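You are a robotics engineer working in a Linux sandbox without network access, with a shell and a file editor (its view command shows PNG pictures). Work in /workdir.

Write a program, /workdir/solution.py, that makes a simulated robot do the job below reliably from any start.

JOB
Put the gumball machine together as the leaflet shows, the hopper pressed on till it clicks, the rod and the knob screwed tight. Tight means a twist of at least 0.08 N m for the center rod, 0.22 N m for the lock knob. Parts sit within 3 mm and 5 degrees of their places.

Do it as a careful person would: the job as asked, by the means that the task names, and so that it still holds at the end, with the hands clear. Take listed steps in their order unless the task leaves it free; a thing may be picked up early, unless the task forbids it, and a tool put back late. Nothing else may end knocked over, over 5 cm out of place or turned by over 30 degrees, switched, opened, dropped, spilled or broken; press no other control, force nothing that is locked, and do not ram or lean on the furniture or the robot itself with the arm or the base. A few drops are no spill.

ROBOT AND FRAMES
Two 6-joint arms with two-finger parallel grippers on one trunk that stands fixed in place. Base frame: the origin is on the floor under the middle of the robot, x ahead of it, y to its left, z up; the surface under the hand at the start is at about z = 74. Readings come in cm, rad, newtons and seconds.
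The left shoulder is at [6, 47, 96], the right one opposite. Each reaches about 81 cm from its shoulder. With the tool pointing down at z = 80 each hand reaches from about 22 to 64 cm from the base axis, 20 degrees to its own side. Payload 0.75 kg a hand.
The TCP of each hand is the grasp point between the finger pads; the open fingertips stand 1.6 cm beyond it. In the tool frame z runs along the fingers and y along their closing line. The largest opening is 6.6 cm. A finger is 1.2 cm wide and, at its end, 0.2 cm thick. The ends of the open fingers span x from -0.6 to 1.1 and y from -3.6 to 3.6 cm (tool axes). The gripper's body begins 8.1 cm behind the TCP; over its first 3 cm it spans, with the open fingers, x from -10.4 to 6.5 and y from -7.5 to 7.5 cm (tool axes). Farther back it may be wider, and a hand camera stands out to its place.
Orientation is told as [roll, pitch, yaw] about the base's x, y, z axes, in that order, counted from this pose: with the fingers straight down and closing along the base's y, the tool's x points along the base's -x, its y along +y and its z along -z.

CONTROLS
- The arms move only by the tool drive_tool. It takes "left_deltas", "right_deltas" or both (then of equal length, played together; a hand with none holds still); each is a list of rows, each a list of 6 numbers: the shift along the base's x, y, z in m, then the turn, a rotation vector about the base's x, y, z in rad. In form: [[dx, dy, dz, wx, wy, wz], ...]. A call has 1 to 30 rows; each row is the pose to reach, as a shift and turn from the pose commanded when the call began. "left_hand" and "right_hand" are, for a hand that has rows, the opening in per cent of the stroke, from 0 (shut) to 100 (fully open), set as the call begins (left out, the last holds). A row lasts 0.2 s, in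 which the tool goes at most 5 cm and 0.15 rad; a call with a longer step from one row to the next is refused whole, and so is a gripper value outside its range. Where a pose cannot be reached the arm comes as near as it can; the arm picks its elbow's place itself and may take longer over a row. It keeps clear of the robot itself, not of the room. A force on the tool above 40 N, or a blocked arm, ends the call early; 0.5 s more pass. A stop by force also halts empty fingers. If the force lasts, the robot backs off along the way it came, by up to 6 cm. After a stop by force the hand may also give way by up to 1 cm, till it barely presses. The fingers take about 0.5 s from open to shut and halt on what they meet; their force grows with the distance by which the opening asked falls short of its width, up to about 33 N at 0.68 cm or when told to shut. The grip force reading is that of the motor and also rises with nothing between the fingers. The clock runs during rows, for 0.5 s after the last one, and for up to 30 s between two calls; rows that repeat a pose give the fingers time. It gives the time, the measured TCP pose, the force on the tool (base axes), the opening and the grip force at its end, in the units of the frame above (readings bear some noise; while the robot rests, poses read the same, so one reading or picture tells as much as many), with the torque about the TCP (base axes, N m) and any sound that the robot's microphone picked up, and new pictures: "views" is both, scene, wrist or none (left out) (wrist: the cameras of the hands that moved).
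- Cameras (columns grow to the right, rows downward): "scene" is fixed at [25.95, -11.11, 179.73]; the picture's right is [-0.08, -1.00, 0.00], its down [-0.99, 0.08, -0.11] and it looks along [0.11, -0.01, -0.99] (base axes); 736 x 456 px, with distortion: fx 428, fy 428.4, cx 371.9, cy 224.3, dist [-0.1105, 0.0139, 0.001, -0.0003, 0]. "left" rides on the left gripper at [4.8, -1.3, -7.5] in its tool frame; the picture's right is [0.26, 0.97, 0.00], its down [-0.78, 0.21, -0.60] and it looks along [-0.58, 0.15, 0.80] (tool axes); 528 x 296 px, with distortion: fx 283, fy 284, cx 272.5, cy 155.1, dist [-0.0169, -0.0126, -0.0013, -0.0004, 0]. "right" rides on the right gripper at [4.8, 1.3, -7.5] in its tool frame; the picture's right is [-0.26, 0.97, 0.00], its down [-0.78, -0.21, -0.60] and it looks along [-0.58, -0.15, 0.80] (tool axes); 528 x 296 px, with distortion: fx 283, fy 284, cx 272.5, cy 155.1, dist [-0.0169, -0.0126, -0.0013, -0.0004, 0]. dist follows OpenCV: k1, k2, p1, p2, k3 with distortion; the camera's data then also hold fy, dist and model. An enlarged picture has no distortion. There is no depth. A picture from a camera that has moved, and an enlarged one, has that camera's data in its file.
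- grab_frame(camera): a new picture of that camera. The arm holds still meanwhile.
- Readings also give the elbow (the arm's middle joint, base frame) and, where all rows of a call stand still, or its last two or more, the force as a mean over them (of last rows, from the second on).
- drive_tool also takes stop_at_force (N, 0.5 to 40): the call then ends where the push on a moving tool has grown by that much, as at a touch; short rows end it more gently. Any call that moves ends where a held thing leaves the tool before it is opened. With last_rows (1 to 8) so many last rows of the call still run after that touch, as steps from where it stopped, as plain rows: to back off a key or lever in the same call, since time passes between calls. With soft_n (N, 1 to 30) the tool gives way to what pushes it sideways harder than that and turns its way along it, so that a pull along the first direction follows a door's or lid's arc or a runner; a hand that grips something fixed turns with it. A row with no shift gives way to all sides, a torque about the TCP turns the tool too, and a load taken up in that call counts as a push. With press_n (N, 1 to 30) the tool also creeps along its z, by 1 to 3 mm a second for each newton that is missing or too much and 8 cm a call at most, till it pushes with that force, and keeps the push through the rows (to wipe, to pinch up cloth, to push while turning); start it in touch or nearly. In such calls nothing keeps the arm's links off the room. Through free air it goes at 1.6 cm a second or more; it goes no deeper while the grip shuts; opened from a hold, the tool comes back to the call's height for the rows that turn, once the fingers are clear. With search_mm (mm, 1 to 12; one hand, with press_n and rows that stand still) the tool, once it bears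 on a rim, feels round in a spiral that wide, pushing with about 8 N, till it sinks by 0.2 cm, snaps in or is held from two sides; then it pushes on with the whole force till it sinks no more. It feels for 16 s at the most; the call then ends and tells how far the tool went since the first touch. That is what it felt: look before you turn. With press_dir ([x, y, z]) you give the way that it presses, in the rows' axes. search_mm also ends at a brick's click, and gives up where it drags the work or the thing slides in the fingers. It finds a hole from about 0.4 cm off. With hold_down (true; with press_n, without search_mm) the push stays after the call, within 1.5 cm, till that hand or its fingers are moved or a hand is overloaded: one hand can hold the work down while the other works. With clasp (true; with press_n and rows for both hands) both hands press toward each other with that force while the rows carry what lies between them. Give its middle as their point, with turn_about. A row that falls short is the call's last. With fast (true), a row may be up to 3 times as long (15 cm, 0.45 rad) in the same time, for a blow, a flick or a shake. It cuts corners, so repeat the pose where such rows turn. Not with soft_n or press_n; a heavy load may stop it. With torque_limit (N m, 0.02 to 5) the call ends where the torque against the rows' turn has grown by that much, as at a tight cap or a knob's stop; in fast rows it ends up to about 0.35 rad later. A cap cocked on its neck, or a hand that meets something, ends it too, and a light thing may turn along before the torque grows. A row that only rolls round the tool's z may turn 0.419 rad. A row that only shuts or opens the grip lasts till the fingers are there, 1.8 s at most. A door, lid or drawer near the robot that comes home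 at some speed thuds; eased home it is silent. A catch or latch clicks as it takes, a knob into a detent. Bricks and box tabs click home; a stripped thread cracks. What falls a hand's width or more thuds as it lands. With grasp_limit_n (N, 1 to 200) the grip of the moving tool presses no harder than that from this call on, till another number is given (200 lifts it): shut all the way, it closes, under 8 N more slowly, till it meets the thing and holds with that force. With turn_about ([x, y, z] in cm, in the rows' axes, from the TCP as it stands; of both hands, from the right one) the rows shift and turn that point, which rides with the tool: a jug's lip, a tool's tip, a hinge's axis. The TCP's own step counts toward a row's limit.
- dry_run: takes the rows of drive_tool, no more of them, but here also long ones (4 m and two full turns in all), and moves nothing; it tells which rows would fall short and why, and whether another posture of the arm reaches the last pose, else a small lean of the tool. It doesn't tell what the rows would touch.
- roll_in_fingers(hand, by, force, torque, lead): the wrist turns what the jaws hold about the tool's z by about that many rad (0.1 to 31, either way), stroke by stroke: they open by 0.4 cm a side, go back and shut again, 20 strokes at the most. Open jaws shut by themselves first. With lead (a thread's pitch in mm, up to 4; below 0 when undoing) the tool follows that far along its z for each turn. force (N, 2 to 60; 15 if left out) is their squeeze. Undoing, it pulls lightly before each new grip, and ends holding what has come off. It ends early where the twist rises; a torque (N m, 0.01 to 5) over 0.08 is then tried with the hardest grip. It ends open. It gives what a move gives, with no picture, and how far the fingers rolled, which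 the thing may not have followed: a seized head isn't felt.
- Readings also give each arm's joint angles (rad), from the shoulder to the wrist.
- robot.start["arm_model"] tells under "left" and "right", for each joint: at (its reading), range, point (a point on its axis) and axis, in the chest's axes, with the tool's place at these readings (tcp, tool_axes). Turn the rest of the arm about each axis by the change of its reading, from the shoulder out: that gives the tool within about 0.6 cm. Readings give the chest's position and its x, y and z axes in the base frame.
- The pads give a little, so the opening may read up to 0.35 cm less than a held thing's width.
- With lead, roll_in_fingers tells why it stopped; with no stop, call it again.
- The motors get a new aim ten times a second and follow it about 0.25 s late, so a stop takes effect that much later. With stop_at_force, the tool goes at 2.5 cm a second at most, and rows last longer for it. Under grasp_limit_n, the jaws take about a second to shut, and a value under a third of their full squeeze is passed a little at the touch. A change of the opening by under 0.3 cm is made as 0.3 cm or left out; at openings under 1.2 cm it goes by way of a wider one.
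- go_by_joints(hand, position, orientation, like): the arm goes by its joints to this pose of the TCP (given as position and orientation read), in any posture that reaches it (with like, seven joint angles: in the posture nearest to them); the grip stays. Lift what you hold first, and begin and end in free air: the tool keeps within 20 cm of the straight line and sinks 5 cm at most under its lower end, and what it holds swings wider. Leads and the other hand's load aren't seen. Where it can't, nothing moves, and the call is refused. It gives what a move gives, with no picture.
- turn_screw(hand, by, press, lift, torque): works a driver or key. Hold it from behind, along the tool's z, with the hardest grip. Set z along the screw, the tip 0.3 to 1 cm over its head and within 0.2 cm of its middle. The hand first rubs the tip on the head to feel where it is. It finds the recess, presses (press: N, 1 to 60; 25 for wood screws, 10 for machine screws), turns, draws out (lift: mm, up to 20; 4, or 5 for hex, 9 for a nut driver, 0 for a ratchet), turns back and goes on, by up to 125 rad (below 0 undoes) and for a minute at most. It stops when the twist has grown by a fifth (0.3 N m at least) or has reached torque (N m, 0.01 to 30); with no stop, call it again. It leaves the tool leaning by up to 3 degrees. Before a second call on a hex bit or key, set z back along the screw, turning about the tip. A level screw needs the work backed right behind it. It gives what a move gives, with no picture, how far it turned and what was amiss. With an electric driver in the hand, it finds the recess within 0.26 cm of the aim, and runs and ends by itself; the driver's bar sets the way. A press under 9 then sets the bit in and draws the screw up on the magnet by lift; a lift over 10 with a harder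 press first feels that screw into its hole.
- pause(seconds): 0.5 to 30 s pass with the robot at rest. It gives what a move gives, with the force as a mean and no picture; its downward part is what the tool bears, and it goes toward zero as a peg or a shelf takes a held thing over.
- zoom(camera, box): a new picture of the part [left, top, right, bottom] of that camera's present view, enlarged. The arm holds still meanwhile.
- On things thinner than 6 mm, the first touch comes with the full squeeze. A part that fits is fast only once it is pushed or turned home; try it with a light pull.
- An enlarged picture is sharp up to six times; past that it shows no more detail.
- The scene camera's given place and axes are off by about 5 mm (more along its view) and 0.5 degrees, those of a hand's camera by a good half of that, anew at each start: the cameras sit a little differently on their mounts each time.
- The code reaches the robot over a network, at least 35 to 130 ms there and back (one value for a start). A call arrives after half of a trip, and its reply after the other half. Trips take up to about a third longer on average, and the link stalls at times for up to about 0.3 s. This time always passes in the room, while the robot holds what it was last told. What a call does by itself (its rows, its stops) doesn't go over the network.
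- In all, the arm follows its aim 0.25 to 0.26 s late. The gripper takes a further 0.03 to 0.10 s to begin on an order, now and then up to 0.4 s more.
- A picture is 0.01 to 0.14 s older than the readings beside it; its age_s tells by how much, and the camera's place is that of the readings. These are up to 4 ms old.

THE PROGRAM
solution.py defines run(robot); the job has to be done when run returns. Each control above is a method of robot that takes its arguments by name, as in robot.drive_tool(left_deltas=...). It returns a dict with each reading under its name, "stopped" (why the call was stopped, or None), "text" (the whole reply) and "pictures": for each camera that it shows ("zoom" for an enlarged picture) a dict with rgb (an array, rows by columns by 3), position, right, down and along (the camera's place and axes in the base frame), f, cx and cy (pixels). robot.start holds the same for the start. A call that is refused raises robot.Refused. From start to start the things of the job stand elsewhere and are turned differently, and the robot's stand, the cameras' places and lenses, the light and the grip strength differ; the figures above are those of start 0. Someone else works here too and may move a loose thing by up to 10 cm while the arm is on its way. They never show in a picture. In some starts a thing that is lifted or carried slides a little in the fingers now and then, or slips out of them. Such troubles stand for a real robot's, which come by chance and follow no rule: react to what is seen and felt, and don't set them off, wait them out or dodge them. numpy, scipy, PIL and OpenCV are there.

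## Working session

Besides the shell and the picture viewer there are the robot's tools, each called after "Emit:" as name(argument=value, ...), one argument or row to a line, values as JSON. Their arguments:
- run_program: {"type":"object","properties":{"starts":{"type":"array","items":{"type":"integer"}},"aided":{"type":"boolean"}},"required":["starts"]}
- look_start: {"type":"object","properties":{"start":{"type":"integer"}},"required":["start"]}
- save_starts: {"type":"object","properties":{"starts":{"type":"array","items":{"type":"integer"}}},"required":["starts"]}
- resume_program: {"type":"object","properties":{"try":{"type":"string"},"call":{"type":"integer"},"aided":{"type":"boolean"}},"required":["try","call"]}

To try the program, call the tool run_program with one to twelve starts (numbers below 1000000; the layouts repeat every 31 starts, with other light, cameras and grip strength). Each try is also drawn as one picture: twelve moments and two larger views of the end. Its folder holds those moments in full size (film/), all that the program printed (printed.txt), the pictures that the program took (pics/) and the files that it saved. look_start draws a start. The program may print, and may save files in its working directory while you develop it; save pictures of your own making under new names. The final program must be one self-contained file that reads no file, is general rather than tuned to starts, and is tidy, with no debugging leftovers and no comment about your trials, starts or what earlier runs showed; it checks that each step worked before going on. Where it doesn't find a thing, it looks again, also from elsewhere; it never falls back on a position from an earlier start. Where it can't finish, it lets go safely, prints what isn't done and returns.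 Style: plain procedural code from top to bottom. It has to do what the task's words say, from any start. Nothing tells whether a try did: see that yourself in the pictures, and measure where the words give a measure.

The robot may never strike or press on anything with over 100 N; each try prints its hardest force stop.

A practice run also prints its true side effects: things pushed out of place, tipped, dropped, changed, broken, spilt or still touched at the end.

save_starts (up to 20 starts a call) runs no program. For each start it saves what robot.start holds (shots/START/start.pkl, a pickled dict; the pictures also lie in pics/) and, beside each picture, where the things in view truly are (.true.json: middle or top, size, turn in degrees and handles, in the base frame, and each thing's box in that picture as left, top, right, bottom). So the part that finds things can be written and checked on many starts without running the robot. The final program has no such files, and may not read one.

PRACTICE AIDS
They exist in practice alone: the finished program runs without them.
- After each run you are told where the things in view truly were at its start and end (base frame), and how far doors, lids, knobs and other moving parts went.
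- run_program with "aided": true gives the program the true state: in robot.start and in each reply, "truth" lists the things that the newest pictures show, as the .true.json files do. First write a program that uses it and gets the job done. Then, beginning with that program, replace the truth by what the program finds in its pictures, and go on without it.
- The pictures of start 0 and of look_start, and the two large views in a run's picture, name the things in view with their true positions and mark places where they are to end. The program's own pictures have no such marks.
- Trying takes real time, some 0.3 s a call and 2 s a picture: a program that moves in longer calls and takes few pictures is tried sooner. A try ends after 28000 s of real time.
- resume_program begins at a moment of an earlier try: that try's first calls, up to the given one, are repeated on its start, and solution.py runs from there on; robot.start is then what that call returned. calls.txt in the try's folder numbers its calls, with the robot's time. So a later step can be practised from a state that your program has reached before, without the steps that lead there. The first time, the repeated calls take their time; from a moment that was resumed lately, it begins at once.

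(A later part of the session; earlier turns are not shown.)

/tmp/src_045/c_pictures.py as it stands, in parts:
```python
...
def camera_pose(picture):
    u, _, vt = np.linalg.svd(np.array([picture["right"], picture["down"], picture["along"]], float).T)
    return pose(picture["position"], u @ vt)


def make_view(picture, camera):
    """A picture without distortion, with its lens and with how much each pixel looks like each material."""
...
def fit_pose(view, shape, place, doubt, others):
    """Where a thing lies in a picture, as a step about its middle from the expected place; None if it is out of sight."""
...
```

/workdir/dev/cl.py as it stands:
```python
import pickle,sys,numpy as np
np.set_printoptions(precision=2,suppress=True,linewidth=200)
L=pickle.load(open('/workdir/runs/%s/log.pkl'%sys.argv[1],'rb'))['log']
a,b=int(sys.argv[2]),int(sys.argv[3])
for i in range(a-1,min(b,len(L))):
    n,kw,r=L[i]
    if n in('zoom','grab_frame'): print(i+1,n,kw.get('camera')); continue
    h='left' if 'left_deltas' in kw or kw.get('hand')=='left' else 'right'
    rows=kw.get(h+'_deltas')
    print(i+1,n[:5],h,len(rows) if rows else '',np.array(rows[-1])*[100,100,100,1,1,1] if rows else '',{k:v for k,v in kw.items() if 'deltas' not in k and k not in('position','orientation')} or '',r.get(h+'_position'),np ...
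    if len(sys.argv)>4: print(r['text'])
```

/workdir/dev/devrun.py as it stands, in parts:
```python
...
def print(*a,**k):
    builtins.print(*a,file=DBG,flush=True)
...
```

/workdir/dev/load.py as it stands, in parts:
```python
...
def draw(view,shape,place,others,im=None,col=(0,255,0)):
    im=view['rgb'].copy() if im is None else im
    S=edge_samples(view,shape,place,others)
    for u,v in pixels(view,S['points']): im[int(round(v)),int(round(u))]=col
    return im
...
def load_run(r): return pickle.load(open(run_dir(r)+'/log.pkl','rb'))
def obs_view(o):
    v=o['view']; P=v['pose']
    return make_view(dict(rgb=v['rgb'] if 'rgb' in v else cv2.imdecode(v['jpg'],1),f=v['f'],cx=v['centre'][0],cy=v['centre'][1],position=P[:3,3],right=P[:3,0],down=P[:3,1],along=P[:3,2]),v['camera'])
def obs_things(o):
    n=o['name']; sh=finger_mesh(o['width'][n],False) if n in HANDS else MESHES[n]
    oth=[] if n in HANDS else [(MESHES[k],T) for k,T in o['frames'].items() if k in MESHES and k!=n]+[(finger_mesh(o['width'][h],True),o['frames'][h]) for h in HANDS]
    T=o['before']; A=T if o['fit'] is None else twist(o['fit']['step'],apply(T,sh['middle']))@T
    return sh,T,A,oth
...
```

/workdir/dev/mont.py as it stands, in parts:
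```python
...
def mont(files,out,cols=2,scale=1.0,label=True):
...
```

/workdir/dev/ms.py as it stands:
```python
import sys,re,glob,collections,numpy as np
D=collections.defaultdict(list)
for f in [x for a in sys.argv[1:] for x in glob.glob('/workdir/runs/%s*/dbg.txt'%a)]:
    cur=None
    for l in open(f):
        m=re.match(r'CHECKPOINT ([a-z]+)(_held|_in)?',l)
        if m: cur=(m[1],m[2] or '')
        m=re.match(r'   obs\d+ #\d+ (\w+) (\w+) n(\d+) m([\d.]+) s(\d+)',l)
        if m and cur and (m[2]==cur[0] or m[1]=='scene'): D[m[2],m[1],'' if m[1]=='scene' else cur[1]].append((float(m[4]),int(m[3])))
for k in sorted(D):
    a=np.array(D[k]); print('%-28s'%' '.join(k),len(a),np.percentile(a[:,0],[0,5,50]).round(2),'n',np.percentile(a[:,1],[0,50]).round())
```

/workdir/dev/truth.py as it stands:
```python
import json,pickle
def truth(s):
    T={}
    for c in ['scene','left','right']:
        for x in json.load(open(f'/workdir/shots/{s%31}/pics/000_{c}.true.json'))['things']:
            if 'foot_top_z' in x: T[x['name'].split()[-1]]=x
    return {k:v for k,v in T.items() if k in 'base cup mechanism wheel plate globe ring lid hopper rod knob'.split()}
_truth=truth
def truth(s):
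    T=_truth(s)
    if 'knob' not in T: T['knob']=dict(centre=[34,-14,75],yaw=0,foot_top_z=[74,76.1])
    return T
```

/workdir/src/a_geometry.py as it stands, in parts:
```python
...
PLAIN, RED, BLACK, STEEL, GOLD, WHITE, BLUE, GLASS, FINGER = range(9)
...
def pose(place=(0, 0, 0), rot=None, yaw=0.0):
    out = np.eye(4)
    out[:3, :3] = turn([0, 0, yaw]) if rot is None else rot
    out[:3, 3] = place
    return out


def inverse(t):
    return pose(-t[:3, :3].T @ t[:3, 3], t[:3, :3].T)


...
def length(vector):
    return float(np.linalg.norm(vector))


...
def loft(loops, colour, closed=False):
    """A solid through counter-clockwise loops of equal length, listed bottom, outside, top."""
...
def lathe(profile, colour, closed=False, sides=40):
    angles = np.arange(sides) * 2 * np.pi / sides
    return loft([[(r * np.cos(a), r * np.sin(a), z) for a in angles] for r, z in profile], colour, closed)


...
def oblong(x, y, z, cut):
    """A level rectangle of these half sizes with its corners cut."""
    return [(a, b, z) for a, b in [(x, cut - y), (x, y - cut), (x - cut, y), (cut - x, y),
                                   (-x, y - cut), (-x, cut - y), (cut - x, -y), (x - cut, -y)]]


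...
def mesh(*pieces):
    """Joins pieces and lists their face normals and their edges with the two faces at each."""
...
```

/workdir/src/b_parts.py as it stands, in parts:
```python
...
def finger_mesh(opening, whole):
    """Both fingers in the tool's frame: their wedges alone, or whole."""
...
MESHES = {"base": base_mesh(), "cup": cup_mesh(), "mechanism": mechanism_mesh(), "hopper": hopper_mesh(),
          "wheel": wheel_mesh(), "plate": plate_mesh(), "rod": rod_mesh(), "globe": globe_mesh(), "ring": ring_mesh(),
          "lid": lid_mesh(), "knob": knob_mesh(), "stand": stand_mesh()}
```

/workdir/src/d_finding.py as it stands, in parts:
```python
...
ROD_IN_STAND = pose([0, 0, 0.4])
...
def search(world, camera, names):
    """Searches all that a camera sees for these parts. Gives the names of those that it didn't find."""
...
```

```bash
cd /workdir; sed -n 1,47p runs/060_start25/dbg.txt | cut -c1-150; cat dev/py; dev/py - <<'E'
import pickle,numpy as np
w,t,n=pickle.load(open('/workdir/runs/060_start25/cp_cup.pkl','rb'))
for k,v in w['local'].items(): print(k,v[:3,3].round(1))
print(w['back'])
E
```

```text
   tried base [41.  15.5 74. ] [0.13 0.12 0.12 0.13 0.12 0.12 0.14 0.12 0.13 0.12 0.13 0.13]
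   tried base [ 52.25 -17.25  74.  ] [0.52 0.17 0.31 0.5  0.16 0.58 0.58 0.16 0.27 0.45 0.15 0.33]
   tried base [ 40.75 -39.    74.  ] [0.07 0.05 0.07 0.06 0.06 0.06 0.08 0.07 0.07 0.07 0.07 0.07]
   obs0 #8 scene base n847 m0.59 s1 [  2.4  -0.5 -10.6  -0.2   0.    0. ]
   tried lid [ 40.75 -38.    74.  ] [0.77]
   obs1 #9 scene lid n410 m0.76 s0 [-0.3  0.3  2.5 -0.   0.  -0. ]
   tried hopper [41.75 15.75 74.  ] [0.68 0.68 0.38]
   obs2 #10 scene hopper n518 m0.66 s1 [ 1.2  0.9 -6.7 -0.   0.1 -0. ]
   tried ring [ 37.75 -24.25  74.  ] [0.68]
   obs3 #11 scene ring n352 m0.68 s0 [ 0.8 -0.5 -6.3  0.   0.  -0.1]
   tried plate [66.5 20.  74. ] [0.29 0.62 0.41 0.25]
   obs4 #12 scene plate n368 m0.62 s0 [-0.4 -0.2  1.7  0.  -0.   0. ]
   tried knob [55.  8. 74.] [0.72]
   obs5 #13 scene knob n74 m0.72 s0 [-0.3 -0.1  1.2 -0.  -0.  -0.1]
   tried globe [ 62.5 -34.   74. ] [0.53]
   obs6 #14 scene globe n841 m0.53 s0 [-0.9  0.5  3.9  0.   0.   0.1]
   tried cup [51.   -1.25 74.  ] [0.2  0.6  0.6  0.26 0.44 0.46]
   obs7 #15 scene cup n400 m0.63 s1 [  4.    0.7 -11.3   0.    0.1   0.1]
   tried stand [ 50.75 -50.25  74.  ] [0.03 0.02 0.02]
   tried stand [26.25 12.75 74.  ] [0.15 0.11 0.11]
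   tried stand [ 60.5 -51.   74. ] [0.22 0.11 0.14]
   tried stand [ 65.   -18.75  74.  ] [0.2  0.06 0.2 ]
   tried stand [49.   -2.75 74.  ] [0.12 0.3  0.16]
   obs8 #20 scene stand n416 m0.20 s0 [ 0.5 -0.4 -0.5 -0.   0.  -0.1]
   tried wheel [41.   2.5 74. ] [0.78 0.61]
   obs9 #21 scene wheel n522 m0.79 s0 [-0.7 -0.2  3.7  0.  -0.  -0. ]
   tried mechanism [36.  -8.5 74. ] [0.16 0.53 0.71 0.71 0.18 0.17 0.16 0.17 0.34 0.21 0.15 0.17]
   obs10 #22 scene mechanism n383 m0.74 s1 [-1.9  0.1  9.1 -0.  -0.  -0.1]
   obs11 #25 left left n185 m0.74 s3 [-1.4 -3.1 -4.5 -0.1  0.   0. ]
   obs12 #27 left left n173 m0.80 s0 [ 0.  0. -0.  0. -0. -0.]
   obs13 #30 right right n173 m0.77 s2 [ 0.9  3.4 -0.7  0.1  0.2  0.3]
   obs14 #32 right right n175 m0.78 s1 [ 0.1  0.  -0.1 -0.   0.  -0. ]
   obs15 #35 right base n532 m0.64 s2 [ 1.3  1.2 -1.8 -1.6 -0.4  1.2]
   obs16 #36 right base n667 m0.61 s1 [-0.  -0.   0.3 -0.1  0.  -0. ]
T 36.3
CHECKPOINT cup 36
   obs17 #39 scene base n284 m0.71 s1 [ 0.6  0.3 -0.2  0.  -0.  -0. ]
   obs18 #39 scene cup n169 m0.66 s4 [ 3.4  0.5 -5.7  0.   0.   0. ]
   obs19 #39 scene mechanism n152 m0.59 s2 [-2.2  0.4  9.6 -0.  -0.  -0. ]
   obs20 #39 scene hopper n332 m0.73 s0 [-0.4 -0.1  0.9 -0.  -0.   0. ]
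   obs21 #39 scene wheel n241 m0.88 s1 [-0.3  0.2  2.2  0.  -0.   0. ]
   obs22 #39 scene plate n125 m0.60 s1 [-4.2 -1.7  7.1  0.   0.   0. ]
   obs23 #39 scene globe n500 m0.52 s1 [-0.8  0.6  0.8  0.   0.   0.2]
   obs24 #39 scene ring n191 m0.77 s4 [  5.   -1.9 -15.3   0.    0.    0.3]
   obs25 #39 scene lid n156 m0.73 s2 [-2.6  3.2  8.7 -0.   0.  -0.1]
   obs26 #39 scene knob none
   obs27 #40 scene knob n77 m0.72 s0 [ 0.6  0.3 -1.6 -0.   0.  -0.1]
#!/bin/bash
PYTHONPATH=$PYTHONPATH:/workdir/dev exec python3 "$@"
table [ 0.  0. 74.]
scene [  9.1  -7.6 174.6]
left [0. 0. 0.]
left eye [ 4.7 -1.1 -7.9]
right [ 0. -0.  0.]
right eye [ 4.8  0.9 -7.5]
base [ 53.9 -16.2   0. ]
lid [ 41.3 -37.1  -0. ]
hopper [42.3 17.5 -0. ]
ring [ 38.2 -23.1   0. ]
plate [67.2 21.8  0. ]
knob [55.6  9.5  0. ]
globe [ 62.7 -32.5   0. ]
cup [51.7  0.3  0. ]
stand [ 61.3 -50.   -0. ]
wheel [41.5  3.9  0. ]
mechanism [36.2 -7.3 -0. ]
rod [ 61.3 -50.    0.4]
72.08680195213267
```

```bash
cd /workdir; grep -h "tried stand" runs/060_*/dbg.txt | cut -c1-80 | head -50; ls runs/060_start25/pics | head -30 | tr '\n' ' '; dev/py dev/mont.py 2>&1 | tail -3; cat dev/mont.py dev/fd.py
```

```text
   tried stand [ 58.25 -28.25  74.  ] [0.4  0.17 0.21]
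   tried stand [ 56.5  -27.75  74.  ] [0.31 0.2  0.23]
   tried stand [ 54.   -27.25  74.  ] [0.29 0.14 0.18]
   tried stand [24.75 22.5  74.  ] [0.11 0.03 0.03]
   tried stand [ 52.75 -59.    74.  ] [0.25 0.17 0.18]
   tried stand [ 53.5  -12.75  74.  ] [0.36 0.36 0.23]
   tried stand [ 53.5  -17.75  74.  ] [0.38 0.17 0.2 ]
   tried stand [ 57. -18.  74.] [0.38 0.17 0.31]
   tried stand [ 57.75 -17.25  74.  ] [0.38 0.24 0.34]
   tried stand [ 53.25 -17.25  74.  ] [0.33 0.19 0.11]
   tried stand [ 52.   -49.75  74.  ] [0.28 0.12 0.17]
   tried stand [ 50.75 -50.25  74.  ] [0.03 0.02 0.02]
   tried stand [26.25 12.75 74.  ] [0.15 0.11 0.11]
   tried stand [ 60.5 -51.   74. ] [0.22 0.11 0.14]
   tried stand [ 65.   -18.75  74.  ] [0.2  0.06 0.2 ]
   tried stand [49.   -2.75 74.  ] [0.12 0.3  0.16]
   tried stand [ 57.75 -15.75  74.  ] [0.35 0.19 0.16]
   tried stand [ 57.5 -17.5  74. ] [0.43 0.19 0.21]
   tried stand [ 58.25 -15.5   74.  ] [0.39 0.16 0.2 ]
000_left.json 000_left.png 000_right.json 000_right.png 000_scene.json 000_scene.png 006_zoom.json 006_zoom.png 007_zoom.json 007_zoom.png 008_zoom.json 008_zoom.png 009_zoom.json 009_zoom.png 011_zoom.json 011_zoom.png 012_zoom.json 012_zoom.png 013_zoom.json 013_zoom.png 014_zoom.json 014_zoom.png 015_zoom.json 015_zoom.png 016_zoom.json 016_zoom.png 017_zoom.json 017_zoom.png 018_zoom.json 018_zoom.png     mont(sys.argv[4:],sys.argv[1],int(sys.argv[2]),float(sys.argv[3]))
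                      ~~~~~~~~^^^
IndexError: list index out of range
import sys
from PIL import Image, ImageDraw
def mont(files,out,cols=2,scale=1.0,label=True):
    ims=[Image.open(f).convert('RGB') if isinstance(f,str) else Image.fromarray(f) for f in files]
    ims=[i.resize((int(i.width*scale),int(i.height*scale)),Image.LANCZOS) for i in ims]
    w=max(i.width for i in ims);h=max(i.height for i in ims)
    rows=(len(ims)+cols-1)//cols
    W=Image.new('RGB',(w*cols,h*rows))
    for k,i in enumerate(ims):
        if label and isinstance(files[k],str):
            ImageDraw.Draw(i).text((2,2),files[k].split('/')[-1],fill=(255,255,0))
        W.paste(i,((k%cols)*w,(k//cols)*h))
    W.save(out)
if __name__=='__main__':
    mont(sys.argv[4:],sys.argv[1],int(sys.argv[2]),float(sys.argv[3]))
from load import *
import builtins
STARTS=(2,4,6,9,11,13,16,19,22,28)
def data(s): return pickle.load(open(f'/workdir/runs/039_start{s}/over.pkl','rb'))
def tpos(D,n): x=D['truth']['rod' if n=='stand' else n]; return np.array(x['centre'][:2])
```

```bash
cd /workdir; python3 dev/mont.py /tmp/a.png 3 0.7 runs/060_start25/pics/006_zoom.png runs/060_start25/pics/01[5-9]_zoom.png runs/060_start25/pics/020_zoom.png;  cat dev/load.py
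```

```text
import glob,sys,pickle,json,time
sys.path.insert(0,'/workdir/dev')
for f in sorted(glob.glob('/workdir/src/*.py')): exec(compile(open(f).read(),f,'exec'),globals())
from mont import mont
from truth import truth
np.set_printoptions(precision=2,suppress=True,linewidth=200)
def draw(view,shape,place,others,im=None,col=(0,255,0)):
    im=view['rgb'].copy() if im is None else im
    S=edge_samples(view,shape,place,others)
    for u,v in pixels(view,S['points']): im[int(round(v)),int(round(u))]=col
    return im
def drawall(world,view,names):
    view['pose']=placed(world,eye_of(view['camera'])); im=view['rgb'].copy()
    for n in names:
        sh=finger_mesh(opening(world,n),True) if n in HANDS else MESHES[n]; T=placed(world,n)
        draw(view,sh,T,in_the_way(world,view,n,sh,T),im)
    return im
class _R: pass
def world_of(s):
    r=_R(); r.start=pickle.load(open(f'/workdir/shots/{s}/start.pkl','rb')); w=new_world(r); tr=truth(s)
    for n,x in tr.items(): set_frame(w,n,'table',pose([x['centre'][0],x['centre'][1],x['foot_top_z'][0]-74],yaw=np.radians(x['yaw']-90*(n=='rod'))),[.3,.3,0,0,0,.03])
    x=tr['rod']; set_frame(w,'stand','table',pose([x['centre'][0],x['centre'][1],0]),[.3,.3,0,0,0,.03]); w['back']=x['centre'][0]+11
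    return w
def run_dir(r): return glob.glob(f'/workdir/runs/{r}*')[0]
def load_run(r): return pickle.load(open(run_dir(r)+'/log.pkl','rb'))
def obs_view(o):
    v=o['view']; P=v['pose']
    return make_view(dict(rgb=v['rgb'] if 'rgb' in v else cv2.imdecode(v['jpg'],1),f=v['f'],cx=v['centre'][0],cy=v['centre'][1],position=P[:3,3],right=P[:3,0],down=P[:3,1],along=P[:3,2]),v['camera'])
def obs_things(o):
    n=o['name']; sh=finger_mesh(o['width'][n],False) if n in HANDS else MESHES[n]
    oth=[] if n in HANDS else [(MESHES[k],T) for k,T in o['frames'].items() if k in MESHES and k!=n]+[(finger_mesh(o['width'][h],True),o['frames'][h]) for h in HANDS]
    T=o['before']; A=T if o['fit'] is None else twist(o['fit']['step'],apply(T,sh['middle']))@T
    return sh,T,A,oth
def show(r,idx,cols=3,scale=1,gamma=.8,raw=False,prior=False):
    O=load_run(r)['obs'] if isinstance(r,str) else r; ims=[]
    for i in idx:
        o=O[i]; v=obs_view(o); sh,T,A,oth=obs_things(o); im=(255*(v['rgb']/255)**gamma).astype(np.uint8)
        if prior: draw(v,sh,T,oth,im,(255,0,255))
        if not raw: draw(v,sh,A,oth,im)
        cv2.putText(im,'%d %s %s %s'%(i,v['camera'],o['name'],'' if o['fit'] is None else '%.2f'%o['fit']['merit']),(2,12),0,.45,(255,255,0))
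        ims.append(cv2.resize(im,(528,int(im.shape[0]*528/im.shape[1])),interpolation=cv2.INTER_AREA) if im.shape[1]>528 else im)
    mont(ims,'/tmp/a.png',cols,scale)
```

View /tmp/a.png

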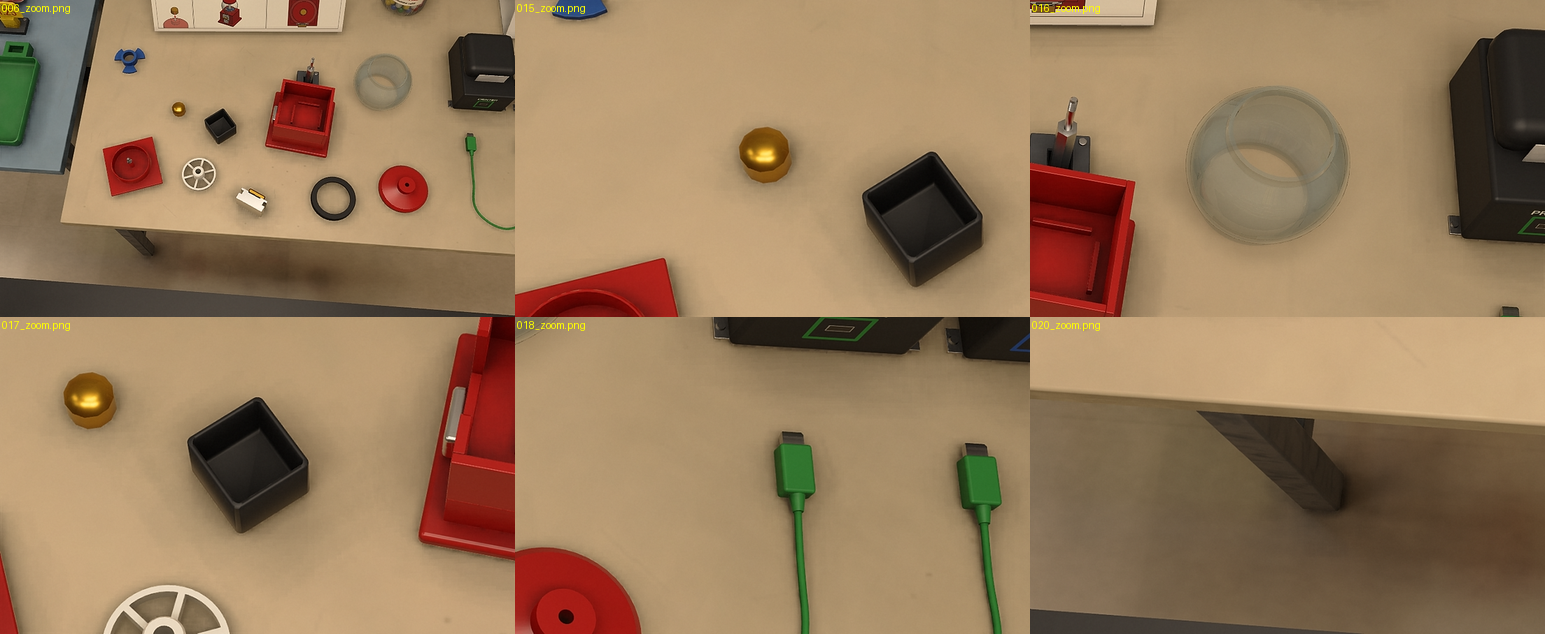

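```bash
cd /workdir; cat > dev/st1.py <<'E'
from load import *
import re
from PIL import Image
both=mesh(loft([oblong(2.6, 2.6, 0, 0.08), oblong(2.6, 2.6, 2.5, 0.08), oblong(1.04, 1.04, 2.5, 0.01), oblong(1.04, 1.04, 0.4, 0.01)], BLACK),
   lathe([(0.8, 0.4), (0.8, 7.4)], STEEL, sides=6), lathe([(0.285, 7.4), (0.285, 11.4)], STEEL, sides=16))
for d in sorted(glob.glob('/workdir/runs/060_*')+glob.glob('/workdir/runs/048_*')):
    w,t,n=pickle.load(open(d+'/cp_cup.pkl','rb'))
    lines=[l for l in open(d+'/dbg.txt') if 'tried' in l]
    k0=None
    zs=sorted(glob.glob(d+'/pics/*_zoom.json'))
    for k,l in enumerate(lines[:30]):
        if 'stand' not in l: continue
        spot=np.array(re.search(r'\[(.*?)\]',l)[1].split(),float)
        j=json.load(open(zs[k+1])); j['rgb']=np.array(Image.open(zs[k+1][:-4]+'png').convert('RGB'))
        v=make_view(j,'scene')
        off=np.array([-.0,0,0])
        S0=camera_pose(j); corr=S0@inverse(w['local']['scene'])
        oth=[(MESHES[m],corr@pose([0,0,74])@w['local'][m]) for m in ('base','globe','cup','hopper','lid')]
        res=[]
        for shape,riders,o in ((MESHES['stand'],[(MESHES['rod'],ROD_IN_STAND)],oth),(both,[],oth),(MESHES['rod'],[(MESHES['stand'],inverse(ROD_IN_STAND))],oth)):
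            ms=[]
            for yaw in np.radians([0,30,60]):
                place=pose(spot,yaw=yaw)@(ROD_IN_STAND if shape is MESHES['rod'] else pose())
                f=fit_pose(v,shape,place,np.diag(np.square([.9,.9,.2,.005,.005,.15])),[(s,place@lo) for s,lo in riders]+o)
                ms.append(f['merit'] if f else 0)
            res.append(np.round(ms,2))
        print(d[-11:],spot[:2],'TRUE' if length(spot[:2]-t['rod']['centre'][:2])<4 else '    ',re.findall(r'\[(.*?)\]',l)[1],*res)
E
dev/py dev/st1.py
```

```text
/048_start0 [ 57.75 -26.75] TRUE 0.39 0.16 0.2  [0.43 0.42 0.17] [0.37 0.2  0.27] [0.6  0.57 0.61]
/048_start0 [ 56.75 -59.25]      0.26 0.18 0.18 [0.28 0.18 0.19] [0.22 0.18 0.19] [0.41 0.39 0.37]
048_start11 [58.25 -7.75] TRUE 0.37 0.34 0.17 [0.37 0.26 0.16] [0.34 0.25 0.25] [0.61 0.6  0.62]
048_start13 [ 52.5 -27. ] TRUE 0.4  0.21 0.24 [0.4  0.18 0.21] [0.34 0.26 0.28] [0.61 0.6  0.64]
048_start16 [ 59.25 -11.5 ] TRUE 0.38 0.38 0.22 [0.39 0.39 0.22] [0.35 0.27 0.26] [0.57 0.59 0.57]
048_start16 [62.25  0.25]      0.16 0.16 0.16 [0.16 0.17 0.16] [0.19 0.21 0.19] [0.33 0.3  0.29]
/048_start2 [ 57.   -28.25] TRUE 0.42 0.22 0.23 [0.42 0.43 0.23] [0.36 0.27 0.26] [0.6  0.64 0.63]
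048_start21 [ 57.25 -17.5 ] TRUE 0.34 0.17 0.16 [0.35 0.17 0.3 ] [0.35 0.31 0.26] [0.64 0.65 0.61]
048_start26 [ 54.25 -27.75] TRUE 0.39 0.23 0.21 [0.39 0.32 0.37] [0.32 0.27 0.26] [0.58 0.6  0.59]
/048_start3 [ 56.5  -26.75] TRUE 0.29 0.19 0.15 [0.3  0.13 0.32] [0.35 0.31 0.26] [0.7  0.67 0.66]
/048_start3 [ 55.5  -59.25]      0.27 0.16 0.16 [0.34 0.19 0.26] [0.3  0.2  0.22] [0.31 0.3  0.34]
/048_start3 [ 66.75 -59.75]      0.25 0.21 0.2  [0.29 0.21 0.2 ] [0.25 0.21 0.2 ] [0.22 0.37 0.27]
/048_start3 [ 40.25 -59.75]      0.26 0.16 0.29 [0.27 0.28 0.3 ] [0.22 0.21 0.26] [0.33 0.26 0.31]
048_start30 [ 58.25 -15.5 ] TRUE 0.39 0.19 0.21 [0.39 0.35 0.21] [0.37 0.26 0.27] [0.61 0.62 0.61]
/048_start4 [ 54.   -17.25] TRUE 0.38 0.18 0.23 [0.35 0.18 0.19] [0.33 0.29 0.28] [0.67 0.64 0.65]
/048_start7 [ 58.  -28.5] TRUE 0.41 0.29 0.22 [0.39 0.36 0.21] [0.33 0.28 0.27] [0.57 0.58 0.56]
/048_start8 [ 57.   -26.75] TRUE 0.34 0.2  0.2  [0.37 0.16 0.2 ] [0.37 0.28 0.27] [0.7  0.68 0.71]
/048_start8 [ 56.   -59.25]      0.25 0.16 0.18 [0.29 0.18 0.18] [0.22 0.14 0.17] [0.32 0.34 0.37]
/048_start8 [ 66.5 -59.5]      0.18 0.11 0.15 [0.19 0.17 0.14] [0.16 0.12 0.14] [0.31 0.24 0.32]
060_start10 [ 58.25 -28.25] TRUE 0.4  0.17 0.21 [0.39 0.39 0.22] [0.35 0.25 0.28] [0.62 0.61 0.64]
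060_start12 [ 56.5  -27.75] TRUE 0.31 0.2  0.23 [0.32 0.12 0.2 ] [0.32 0.22 0.29] [0.63 0.62 0.64]
060_start14 [ 54.   -27.25] TRUE 0.29 0.14 0.18 [0.3  0.13 0.15] [0.3  0.23 0.27] [0.66 0.63 0.65]
060_start14 [24.75 22.5 ]      0.11 0.03 0.03 [0.11 0.03 0.03] [0.09 0.05 0.05] [0.14 0.17 0.17]
060_start14 [ 52.75 -59.  ]      0.25 0.17 0.18 [0.24 0.11 0.17] [0.23 0.14 0.15] [0.27 0.28 0.29]
060_start15 [ 53.5  -12.75] TRUE 0.36 0.36 0.23 [0.35 0.35 0.22] [0.36 0.23 0.32] [0.62 0.64 0.64]
060_start17 [ 53.5  -17.75] TRUE 0.38 0.17 0.2  [0.37 0.36 0.25] [0.32 0.19 0.26] [0.58 0.55 0.59]
060_start18 [ 57. -18.] TRUE 0.38 0.17 0.31 [0.36 0.16 0.32] [0.34 0.3  0.26] [0.65 0.63 0.59]
060_start23 [ 57.75 -17.25] TRUE 0.38 0.24 0.34 [0.38 0.18 0.2 ] [0.32 0.27 0.28] [0.63 0.61 0.63]
060_start24 [ 53.25 -17.25] TRUE 0.33 0.19 0.11 [0.33 0.09 0.18] [0.29 0.23 0.26] [0.6  0.52 0.61]
060_start24 [ 52.   -49.75]      0.28 0.12 0.17 [0.29 0.2  0.17] [0.24 0.15 0.18] [0.37 0.38 0.4 ]
060_start25 [ 50.75 -50.25]      0.03 0.02 0.02 [0.02 0.01 0.01] [0.07 0.07 0.08] [0.14 0.12 0.18]
060_start25 [26.25 12.75]      0.15 0.11 0.11 [0.18 0.12 0.11] [0.15 0.14 0.13] [0.21 0.26 0.22]
060_start25 [ 60.5 -51. ]      0.22 0.11 0.14 [0.24 0.11 0.12] [0.2  0.15 0.13] [0.31 0.29 0.32]
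060_start25 [ 65.   -18.75] TRUE 0.2  0.06 0.2  [0.22 0.11 0.14] [0.37 0.31 0.39] [0.46 0.41 0.47]
060_start25 [49.   -2.75]      0.12 0.3  0.16 [0.1  0.29 0.31] [0.12 0.22 0.12] [0.25 0.28 0.19]
060_start27 [ 57.75 -15.75] TRUE 0.35 0.19 0.16 [0.34 0.15 0.34] [0.35 0.26 0.24] [0.66 0.66 0.62]
060_start29 [ 57.5 -17.5] TRUE 0.43 0.19 0.21 [0.45 0.45 0.19] [0.39 0.25 0.27] [0.6  0.62 0.61]
060_start30 [ 58.25 -15.5 ] TRUE 0.39 0.16 0.2  [0.38 0.39 0.18] [0.37 0.24 0.28] [0.61 0.61 0.62]
```

```bash
cd /workdir; awk '/CHECKPOINT globe_held/{f=1} f' runs/060_start29/dbg.txt | grep -v "none$" | grep -v "obs.* \(plate\|wheel\|cup\|mechanism\|base\|hopper\|rod\) " | cut -c1-150 | head -70
```

```text
CHECKPOINT globe_held 776
   obs690 #780 right globe n600 m0.44 s2 [ 0.1  2.4 -2.7  2.7 -0.8 -0.8]
   obs691 #780 right globe n633 m0.26 s1 [ 3.7  0.2  0.5  2.4 -3.9 -0.8]
   obs692 #780 right globe n600 m0.44 s2 [ 0.1  2.4 -2.7  2.7 -0.8 -0.8]
   obs707 #781 left globe n28 m0.64 s0 [-0.   0.1  0.1 -0.   0.  -0. ]
   over globe [  0.2   5.2 151.    2.9  -1.1  -1. ] TRUE [0.  0.2] foot 24.3 yaw 248 tilt 3 w 0.23
   #783 drive_tool: stopped in row 7 (right hand): the held thing left the tool; the commanded pose is now the measured one
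globe: the globe slipped out of the fingers; trying again
T 1316.7
CHECKPOINT globe2 784
   obs709 #791 scene ring n139 m0.78 s1 [ 1.2  0.4 -5.9 -0.  -0.   0.2]
   obs710 #791 scene lid n115 m0.80 s1 [ 0.2  3.2  6.7  0.  -0.  -0. ]
   obs712 #792 scene knob n77 m0.70 s2 [-0.5 -5.6 -2.2 -0.   0.   0.4]
   lost ['globe']
   tried globe [75.5  19.25 74.  ] [0.33]
   tried globe [ 75.25 -12.25  74.  ] [0.31]
   tried globe [75.  1. 74.] [0.3]
   obs713 #796 scene globe n747 m0.31 s0 [ 0.9  0.7 -0.8  0.  -0.  -0.3]
   tried globe [75.5  19.25 74.  ] [0.35]
   tried globe [75.  1. 74.] [0.28]
   tried globe [75.  9. 74.] [0.28]
   obs714 #800 scene globe n745 m0.35 s0 [-0.1  0.4 -1.7 -0.  -0.  -0.1]
   relay globe 7.8 left [41.   -3.25] 51
   obs715 #802 left globe n492 m0.37 s5 [ 3.6 -7.1 -0.9  0.  -0.   0.5]
   obs716 #803 left globe n638 m0.34 s1 [ 0.9 -0.1 -0.7  0.1  0.  -0.7]
   obs717 #805 left globe n392 m0.33 s1 [ 0.4 -0.3 -1.1  0.1 -0.  -0.1]
   obs718 #810 left globe n168 m0.36 s4 [ 0.  -1.4 -0.7 -0.1  0.  -0.2]
   pick miss [ 0.6 -0.7  8.1 -0.2 -0.5 -0.2]
   width globe 0.0
globe: the globe didn't come between the fingers; trying again
T 1358.0
CHECKPOINT globe3 815
   obs720 #821 scene ring n139 m0.78 s1 [ 1.1  0.4 -5.7 -0.  -0.   0. ]
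   obs721 #821 scene lid n112 m0.80 s1 [ 0.2  3.2  6.6  0.  -0.  -0. ]
   obs723 #822 scene knob n86 m0.68 s2 [-1.4 -5.7 -1.4 -0.   0.  -0.3]
   lost ['globe']
   tried globe [75.75 19.   74.  ] [0.32]
   tried globe [75.5   0.75 74.  ] [0.26]
   tried globe [75.5   8.75 74.  ] [0.28]
   obs724 #827 scene globe n745 m0.34 s2 [ 1.6 -0.5  1.6  0.  -0.  -0.2]
   stuck globe
   stuck globe
   stuck globe
   stuck globe
   stuck globe
   stuck globe
globe: the globe can't be brought within reach; trying again
T 1368.4
CHECKPOINT globe4 827
   obs726 #830 scene ring n139 m0.78 s1 [ 1.1  0.5 -5.6 -0.  -0.   0.1]
   obs727 #830 scene lid n114 m0.80 s1 [ 0.3  3.3  6.9  0.  -0.   0. ]
   obs729 #831 scene knob n89 m0.69 s2 [-1.3 -5.7 -1.6 -0.   0.  -0. ]
   lost ['globe']
   tried globe [75.75 19.   74.  ] [0.36]
   tried globe [75.5   0.75 74.  ] [0.29]
   tried globe [75.5   8.75 74.  ] [0.29]
   obs730 #836 scene globe n743 m0.36 s0 [ 1.7  1.2 -3.3  0.  -0.  -0.4]
   stuck globe
   stuck globe
   stuck globe
   stuck globe
   stuck globe
   stuck globe
globe: the globe can't be brought within reach; trying again
T 1373.5
CHECKPOINT globe5 836
   obs732 #839 scene ring n138 m0.78 s0 [ 1.2  0.3 -5.9 -0.  -0.   0.1]
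   obs733 #839 scene lid n105 m0.81 s1 [ 0.2  3.3  7.1  0.  -0.  -0.1]
   obs735 #840 scene knob n85 m0.69 s2 [-1.4 -5.7 -1.2 -0.   0.  -0.8]
   lost ['globe']
```

```bash
cd /workdir; python3 dev/ms.py 060 048 | grep -v "_in\|_held"; grep -h "tried globe" runs/060*/dbg.txt runs/048*/dbg.txt | awk '{print $NF}' | sort | uniq -c | tr '\n' ' '
```

```text
base scene                   394 [0.46 0.53 0.66] n [ 16. 113.]
cup left                     144 [0.4  0.44 0.56] n [201. 351.]
cup right                    269 [0.06 0.44 0.55] n [196. 400.]
cup scene                    57 [0.51 0.58 0.66] n [ 77. 108.]
globe left                   18 [0.22 0.25 0.32] n [168. 538.]
globe right                  167 [0.15 0.39 0.49] n [318. 592.]
globe scene                  290 [0.2  0.45 0.53] n [461. 500.]
hopper left                  90 [0.56 0.61 0.63] n [299. 422.]
hopper right                 177 [0.05 0.48 0.61] n [157. 414.]
hopper scene                 147 [0.22 0.69 0.75] n [120. 213.]
knob left                    124 [0.01 0.03 0.45] n [ 15. 130.]
knob right                   195 [0.   0.02 0.48] n [ 91. 152.]
knob scene                   352 [0.27 0.61 0.69] n [15. 79.]
lid right                    147 [0.03 0.62 0.69] n [209. 250.]
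lid scene                    328 [0.69 0.73 0.82] n [32. 98.]
mechanism left               168 [0.44 0.57 0.65] n [248. 322.]
mechanism right              212 [0.14 0.47 0.64] n [278. 345.]
mechanism scene              114 [0.09 0.35 0.59] n [ 64. 102.]
plate left                   158 [0.46 0.52 0.58] n [257. 342.]
plate right                  161 [0.23 0.39 0.54] n [211. 342.]
plate scene                  215 [0.46 0.53 0.58] n [58. 91.]
ring right                   140 [0.31 0.47 0.58] n [ 84. 254.]
ring scene                   306 [0.66 0.68 0.78] n [ 87. 138.]
rod left                     12 [0.23 0.27 0.65] n [145. 283.]
rod right                    198 [0.19 0.34 0.62] n [182. 354.]
rod scene                    1 [0.62 0.62 0.62] n [206. 206.]
wheel left                   54 [0.2  0.38 0.7 ] n [150. 505.]
wheel right                  167 [0.08 0.42 0.66] n [348. 539.]
wheel scene                  174 [0.78 0.82 0.87] n [100. 154.]
      1 [0.21]       1 [0.25]       1 [0.26]       4 [0.28]       5 [0.29]       4 [0.31]       3 [0.32]       2 [0.33]       3 [0.34]       2 [0.35]       5 [0.36]       3 [0.37]       2 [0.3]       2 [0.45]       3 [0.46]       5 [0.47]       2 [0.48]       6 [0.49]       1 [0.51]       2 [0.52]       2 [0.53]       1 [0.55]       1 [0.5] 
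```

```bash
cd /workdir; for s in 12 23; do echo == $s; grep -B12 -A3 "didn't come between" runs/060_start$s/dbg.txt | grep -v "obs.* scene" | cut -c1-130; done
```

```text
== 12
   fetch wheel 2.8 36
   obs339 #382 right wheel n377 m0.77 s0 [-1.6 -0.5  1.2  0.1  0.  -0.3]
   obs340 #383 right wheel n588 m0.77 s1 [-0.9 -0.1  0.9  0.   0.   0.1]
   obs341 #385 right wheel n596 m0.68 s1 [-1.5  0.1  0.6  0.1  0.   0. ]
   obs342 #389 right wheel n683 m0.56 s1 [-0.8 -0.1  0.3  0.   0.   0. ]
   pick miss [-0.3  0.7  0.1  0.1 -0.2  0.4]
   width wheel 0.0
wheel: the wheel didn't come between the fingers; trying again
T 624.7
CHECKPOINT wheel2 394
== 23
   relay plate 4.5 left [41.   0.5] 0
   obs459 #452 left plate n345 m0.64 s0 [-0.4  1.1 -0.3 -0.  -0.   0.3]
   obs460 #453 left plate n363 m0.62 s0 [ 0.1 -0.2 -0.4 -0.1 -0.  -0. ]
   obs461 #455 left plate n339 m0.55 s0 [ 0.1 -0.1 -0.5 -0.  -0.  -0. ]
   obs462 #459 left plate n329 m0.54 s0 [ 0.2 -0.2 -0.2 -0.  -0.  -0. ]
   pick miss [-1.3 -0.7 -0.8  0.   0.   0.2]
   width plate 2.9
plate: the plate didn't come between the fingers; trying again
T 748.5
CHECKPOINT plate2 464
--
   lost ['plate']
   tried plate [58.5  21.25 74.  ] [0.3  0.45 0.68 0.35]
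   relay plate 4.3 left [41.   0.5] 0
   obs470 #476 left plate n341 m0.60 s0 [-0.1  1.5 -0.  -0.  -0.   0.3]
   obs471 #477 left plate n377 m0.57 s4 [-0.2  0.1  0.1 -0.1 -0.   0. ]
   obs472 #479 left plate n369 m0.52 s0 [-0.1 -0.3 -0.1 -0.  -0.  -0. ]
   obs473 #483 left plate n371 m0.54 s0 [ 0.1  0.  -0.2 -0.  -0.  -0. ]
   pick miss [ 1.5 -0.4  0.3  0.3 -0.3  0. ]
   #488 drive_tool: stopped in row 3 (left hand): the held thing left the tool; the commanded pose is now the measured one
   width plate 0.0
plate: the plate didn't come between the fingers; trying again
T 785.9
CHECKPOINT plate3 489
```

```bash
cd /workdir; dev/py - <<'E'
from load import *
O=load_run('060_start23')['obs']; O2=load_run('060_start12')['obs']
L=[O[461],O[462],O[473],O2[341],O2[342]]
k=[i for i,o in enumerate(O) if o['name']=='plate' and o['view']['camera']=='left' and 489<o['call']<530][:5]; print(k)
L+= [O[k[3]]]
ims=[]
for o in L:
    v=obs_view(o); sh,T,A,oth=obs_things(o); im=(255*(v['rgb']/255)**.7).astype(np.uint8); draw(v,sh,A,oth,im)
    h=v['camera']; draw(v,finger_mesh(o['width'][h],True),o['frames'][h],[],im,(255,255,0)); ims.append(im)
mont(ims,'/tmp/a.png',3,1)
E
dev/py dev/cl.py 060_start23 457 464 | cut -c1-200;  dev/py dev/cl.py 060_start23 482 489 | cut -c1-200; dev/py dev/cl.py 060_start12 387 394 | cut -c1-200; grep -A10 "CHECKPOINT plate3" runs/060_start23/dbg.txt | grep -v scene; grep -E "pick miss|width plate" runs/060_start23/dbg.txt
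```

```text
[481, 482, 483, 484, 485]
457 drive left 9 [ 0.16 -0.21  0.44 -0.01 -0.    0.  ]  [59.25, 18.98, 79.02] [ 0.46  1.17  0.    0.52  0.07  1.44 -0.9 ] [-0. -0.  0.]  
458 drive left 6 [-0.01  0.33 -2.34  0.01 -0.01 -0.  ]  [59.05, 19.28, 76.88] [ 0.46  1.18  0.    0.56  0.06  1.38 -0.9 ] [-2.  1.  0.]  
459 zoom left
460 drive left 8 [ 0.37 -0.43  0.05 -0.02 -0.02 -0.  ]  [59.38, 19.08, 76.51] [ 0.46  1.18  0.    0.58  0.07  1.35 -0.9 ] [ 3. -2.  0.]  
461 drive left 8 [-0.21  0.08 -0.11  0.01  0.01  0.  ]  [59.22, 19.09, 76.61] [ 0.46  1.19  0.    0.56  0.06  1.37 -0.9 ] [-7.  4.  1.]  
462 drive left 8 [-0.04  0.04 -0.11 -0.    0.    0.  ]  [59.18, 19.08, 76.53] [ 0.46  1.19  0.    0.56  0.07  1.37 -0.9 ] [ 2. -1.  1.]  
463 drive left 8 [-0.02  0.04 -0.07  0.   -0.    0.  ]  [59.01, 19.1, 76.31] [ 0.46  1.18  0.    0.58  0.07  1.36 -0.89] [-7.  5.  1.]  
464 drive left 6 [0. 0. 0. 0. 0. 0.] {'grasp_limit_n': 200, 'left_hand': 0.0} [59.03, 19.07, 76.32] [ 0.46  1.18  0.    0.58  0.07  1.36 -0.89] [-7.  4.  0.]  
482 drive left 6 [ 0.04  0.02 -2.41  0.    0.   -0.  ]  [58.82, 20.27, 76.96] [ 0.45  1.1   0.    0.72  0.07  1.29 -0.52] [ 1. -0.  1.]  
483 zoom left
484 drive left 8 [ 0.28 -0.07 -0.04 -0.   -0.01 -0.  ]  [58.79, 20.48, 76.55] [ 0.45  1.12  0.    0.7   0.06  1.31 -0.53] [-5.  3.  0.]  
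485 drive left 8 [-0.1  -0.06 -0.14 -0.   -0.    0.01]  [58.77, 20.2, 76.44] [ 0.45  1.11  0.    0.71  0.07  1.29 -0.53] [-5.  2.  1.]  
486 drive left 8 [-0.04  0.11 -0.03  0.    0.    0.  ]  [58.71, 20.5, 76.25] [ 0.45  1.11  0.    0.72  0.07  1.29 -0.53] [-5.  2.  1.]  
487 drive left 8 [-0.02 -0.04  0.07  0.    0.    0.  ]  [58.82, 20.38, 76.41] [ 0.45  1.12  0.    0.7   0.06  1.3  -0.52] [-5.  2.  1.]  
488 drive left 6 [0. 0. 0. 0. 0. 0.] {'grasp_limit_n': 200, 'left_hand': 0.0} [58.8, 20.26, 76.33] [ 0.45  1.12  0.    0.7   0.07  1.29 -0.52] [ 0. -1.  1.]  stopped in row 3 (left hand): the held thi
489 go_by left   {'hand': 'left'} [58.68, 20.35, 76.34] [ 0.45  1.12  0.    0.7   0.06  1.3  -0.52] [-6.  3.  1.]  
387 drive right 8 [ 0.19  0.62  0.93  0.01 -0.02  0.02]  [58.38, -1.27, 79.58] [ 0.78  1.15  0.    0.64 -0.31  0.81  0.7 ] [-5. -4.  0.]  
388 drive right 6 [-0.04 -0.1  -2.47  0.    0.01 -0.02]  [58.55, -1.41, 77.56] [ 0.78  1.19  0.    0.63 -0.34  0.79  0.74] [-4. -3.  1.]  
389 zoom right
390 drive right 8 [-0.22 -0.02 -0.67 -0.01  0.01  0.01]  [58.31, -1.2, 77.04] [ 0.78  1.2   0.    0.64 -0.33  0.78  0.73] [-1.  0.  1.]  
391 drive right 8 [-0.03 -0.21 -0.21 -0.    0.   -0.01]  [58.22, -1.5, 76.7] [ 0.78  1.19  0.    0.66 -0.33  0.77  0.73] [-4. -3.  2.]  
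392 drive right 8 [ 0.03  0.03  0.05 -0.   -0.   -0.  ]  [58.14, -1.49, 76.59] [ 0.78  1.2   0.    0.65 -0.33  0.78  0.74] [-4. -5.  1.]  
393 drive right 8 [ 0.07  0.03  0.11  0.   -0.    0.  ]  [58.26, -1.37, 76.82] [ 0.78  1.19  0.    0.65 -0.33  0.77  0.73] [-1.  0.  1.]  
394 drive right 6 [0. 0. 0. 0. 0. 0.] {'grasp_limit_n': 200, 'right_hand': 0.0} [58.34, -1.44, 76.9] [ 0.78  1.19  0.    0.65 -0.33  0.77  0.73] [-1. -0.  3.]  
CHECKPOINT plate3 489
   lost ['plate']
   tried plate [57.75 24.   74.  ] [0.65 0.39 0.25 0.39]
   relay plate 4.0 left [41.   0.5] 0
   pick miss [ 0.3  0.3 -0.2  0.   0.   0.1]
   pick miss [-0.1  0.4  0.6  0.2 -0.1  0.2]
   pick miss [ 0.6 -0.2 -0.1 -0.2  0.3 -0.2]
   pick miss [ 0.1 -0.2  0.3 -0.2 -0.1 -0.1]
   pick miss [ 0.4  0.4  0.5  0.1  0.  -0.2]
   pick miss [ 0.2 -0.   1.5 -0.1  0.  -0.3]
   pick miss [-0.7 -0.2 -0.1 -0.2 -0.2  0.1]
   pick miss [-1.3 -0.7 -0.8  0.   0.   0.2]
   width plate 2.9
   pick miss [ 1.5 -0.4  0.3  0.3 -0.3  0. ]
   width plate 0.0
   pick miss [-0.3  0.4 -0.6  0.2  0.1  0.5]
   width plate 3.27
   pick miss [ 2.7  2.   5.1  0.3 -0.3 -0.1]
   width plate 3.17
   pick miss [ 0.6 -0.2 -0.1 -0.2  0.1 -0.1]
   pick miss [-0.5  0.1 -1.2 -0.1  0.2  0. ]
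   pick miss [-0.  -1.4 -0.3  0.   0.   0. ]
   pick miss [ 1.1  0.4  1.2  0.2 -0.1  0. ]
   pick miss [ 0.4  0.6 -1.1  0.3 -0.2  0. ]
   pick miss [ 0.4 -0.1  0.7  0.1 -0.  -0. ]
```

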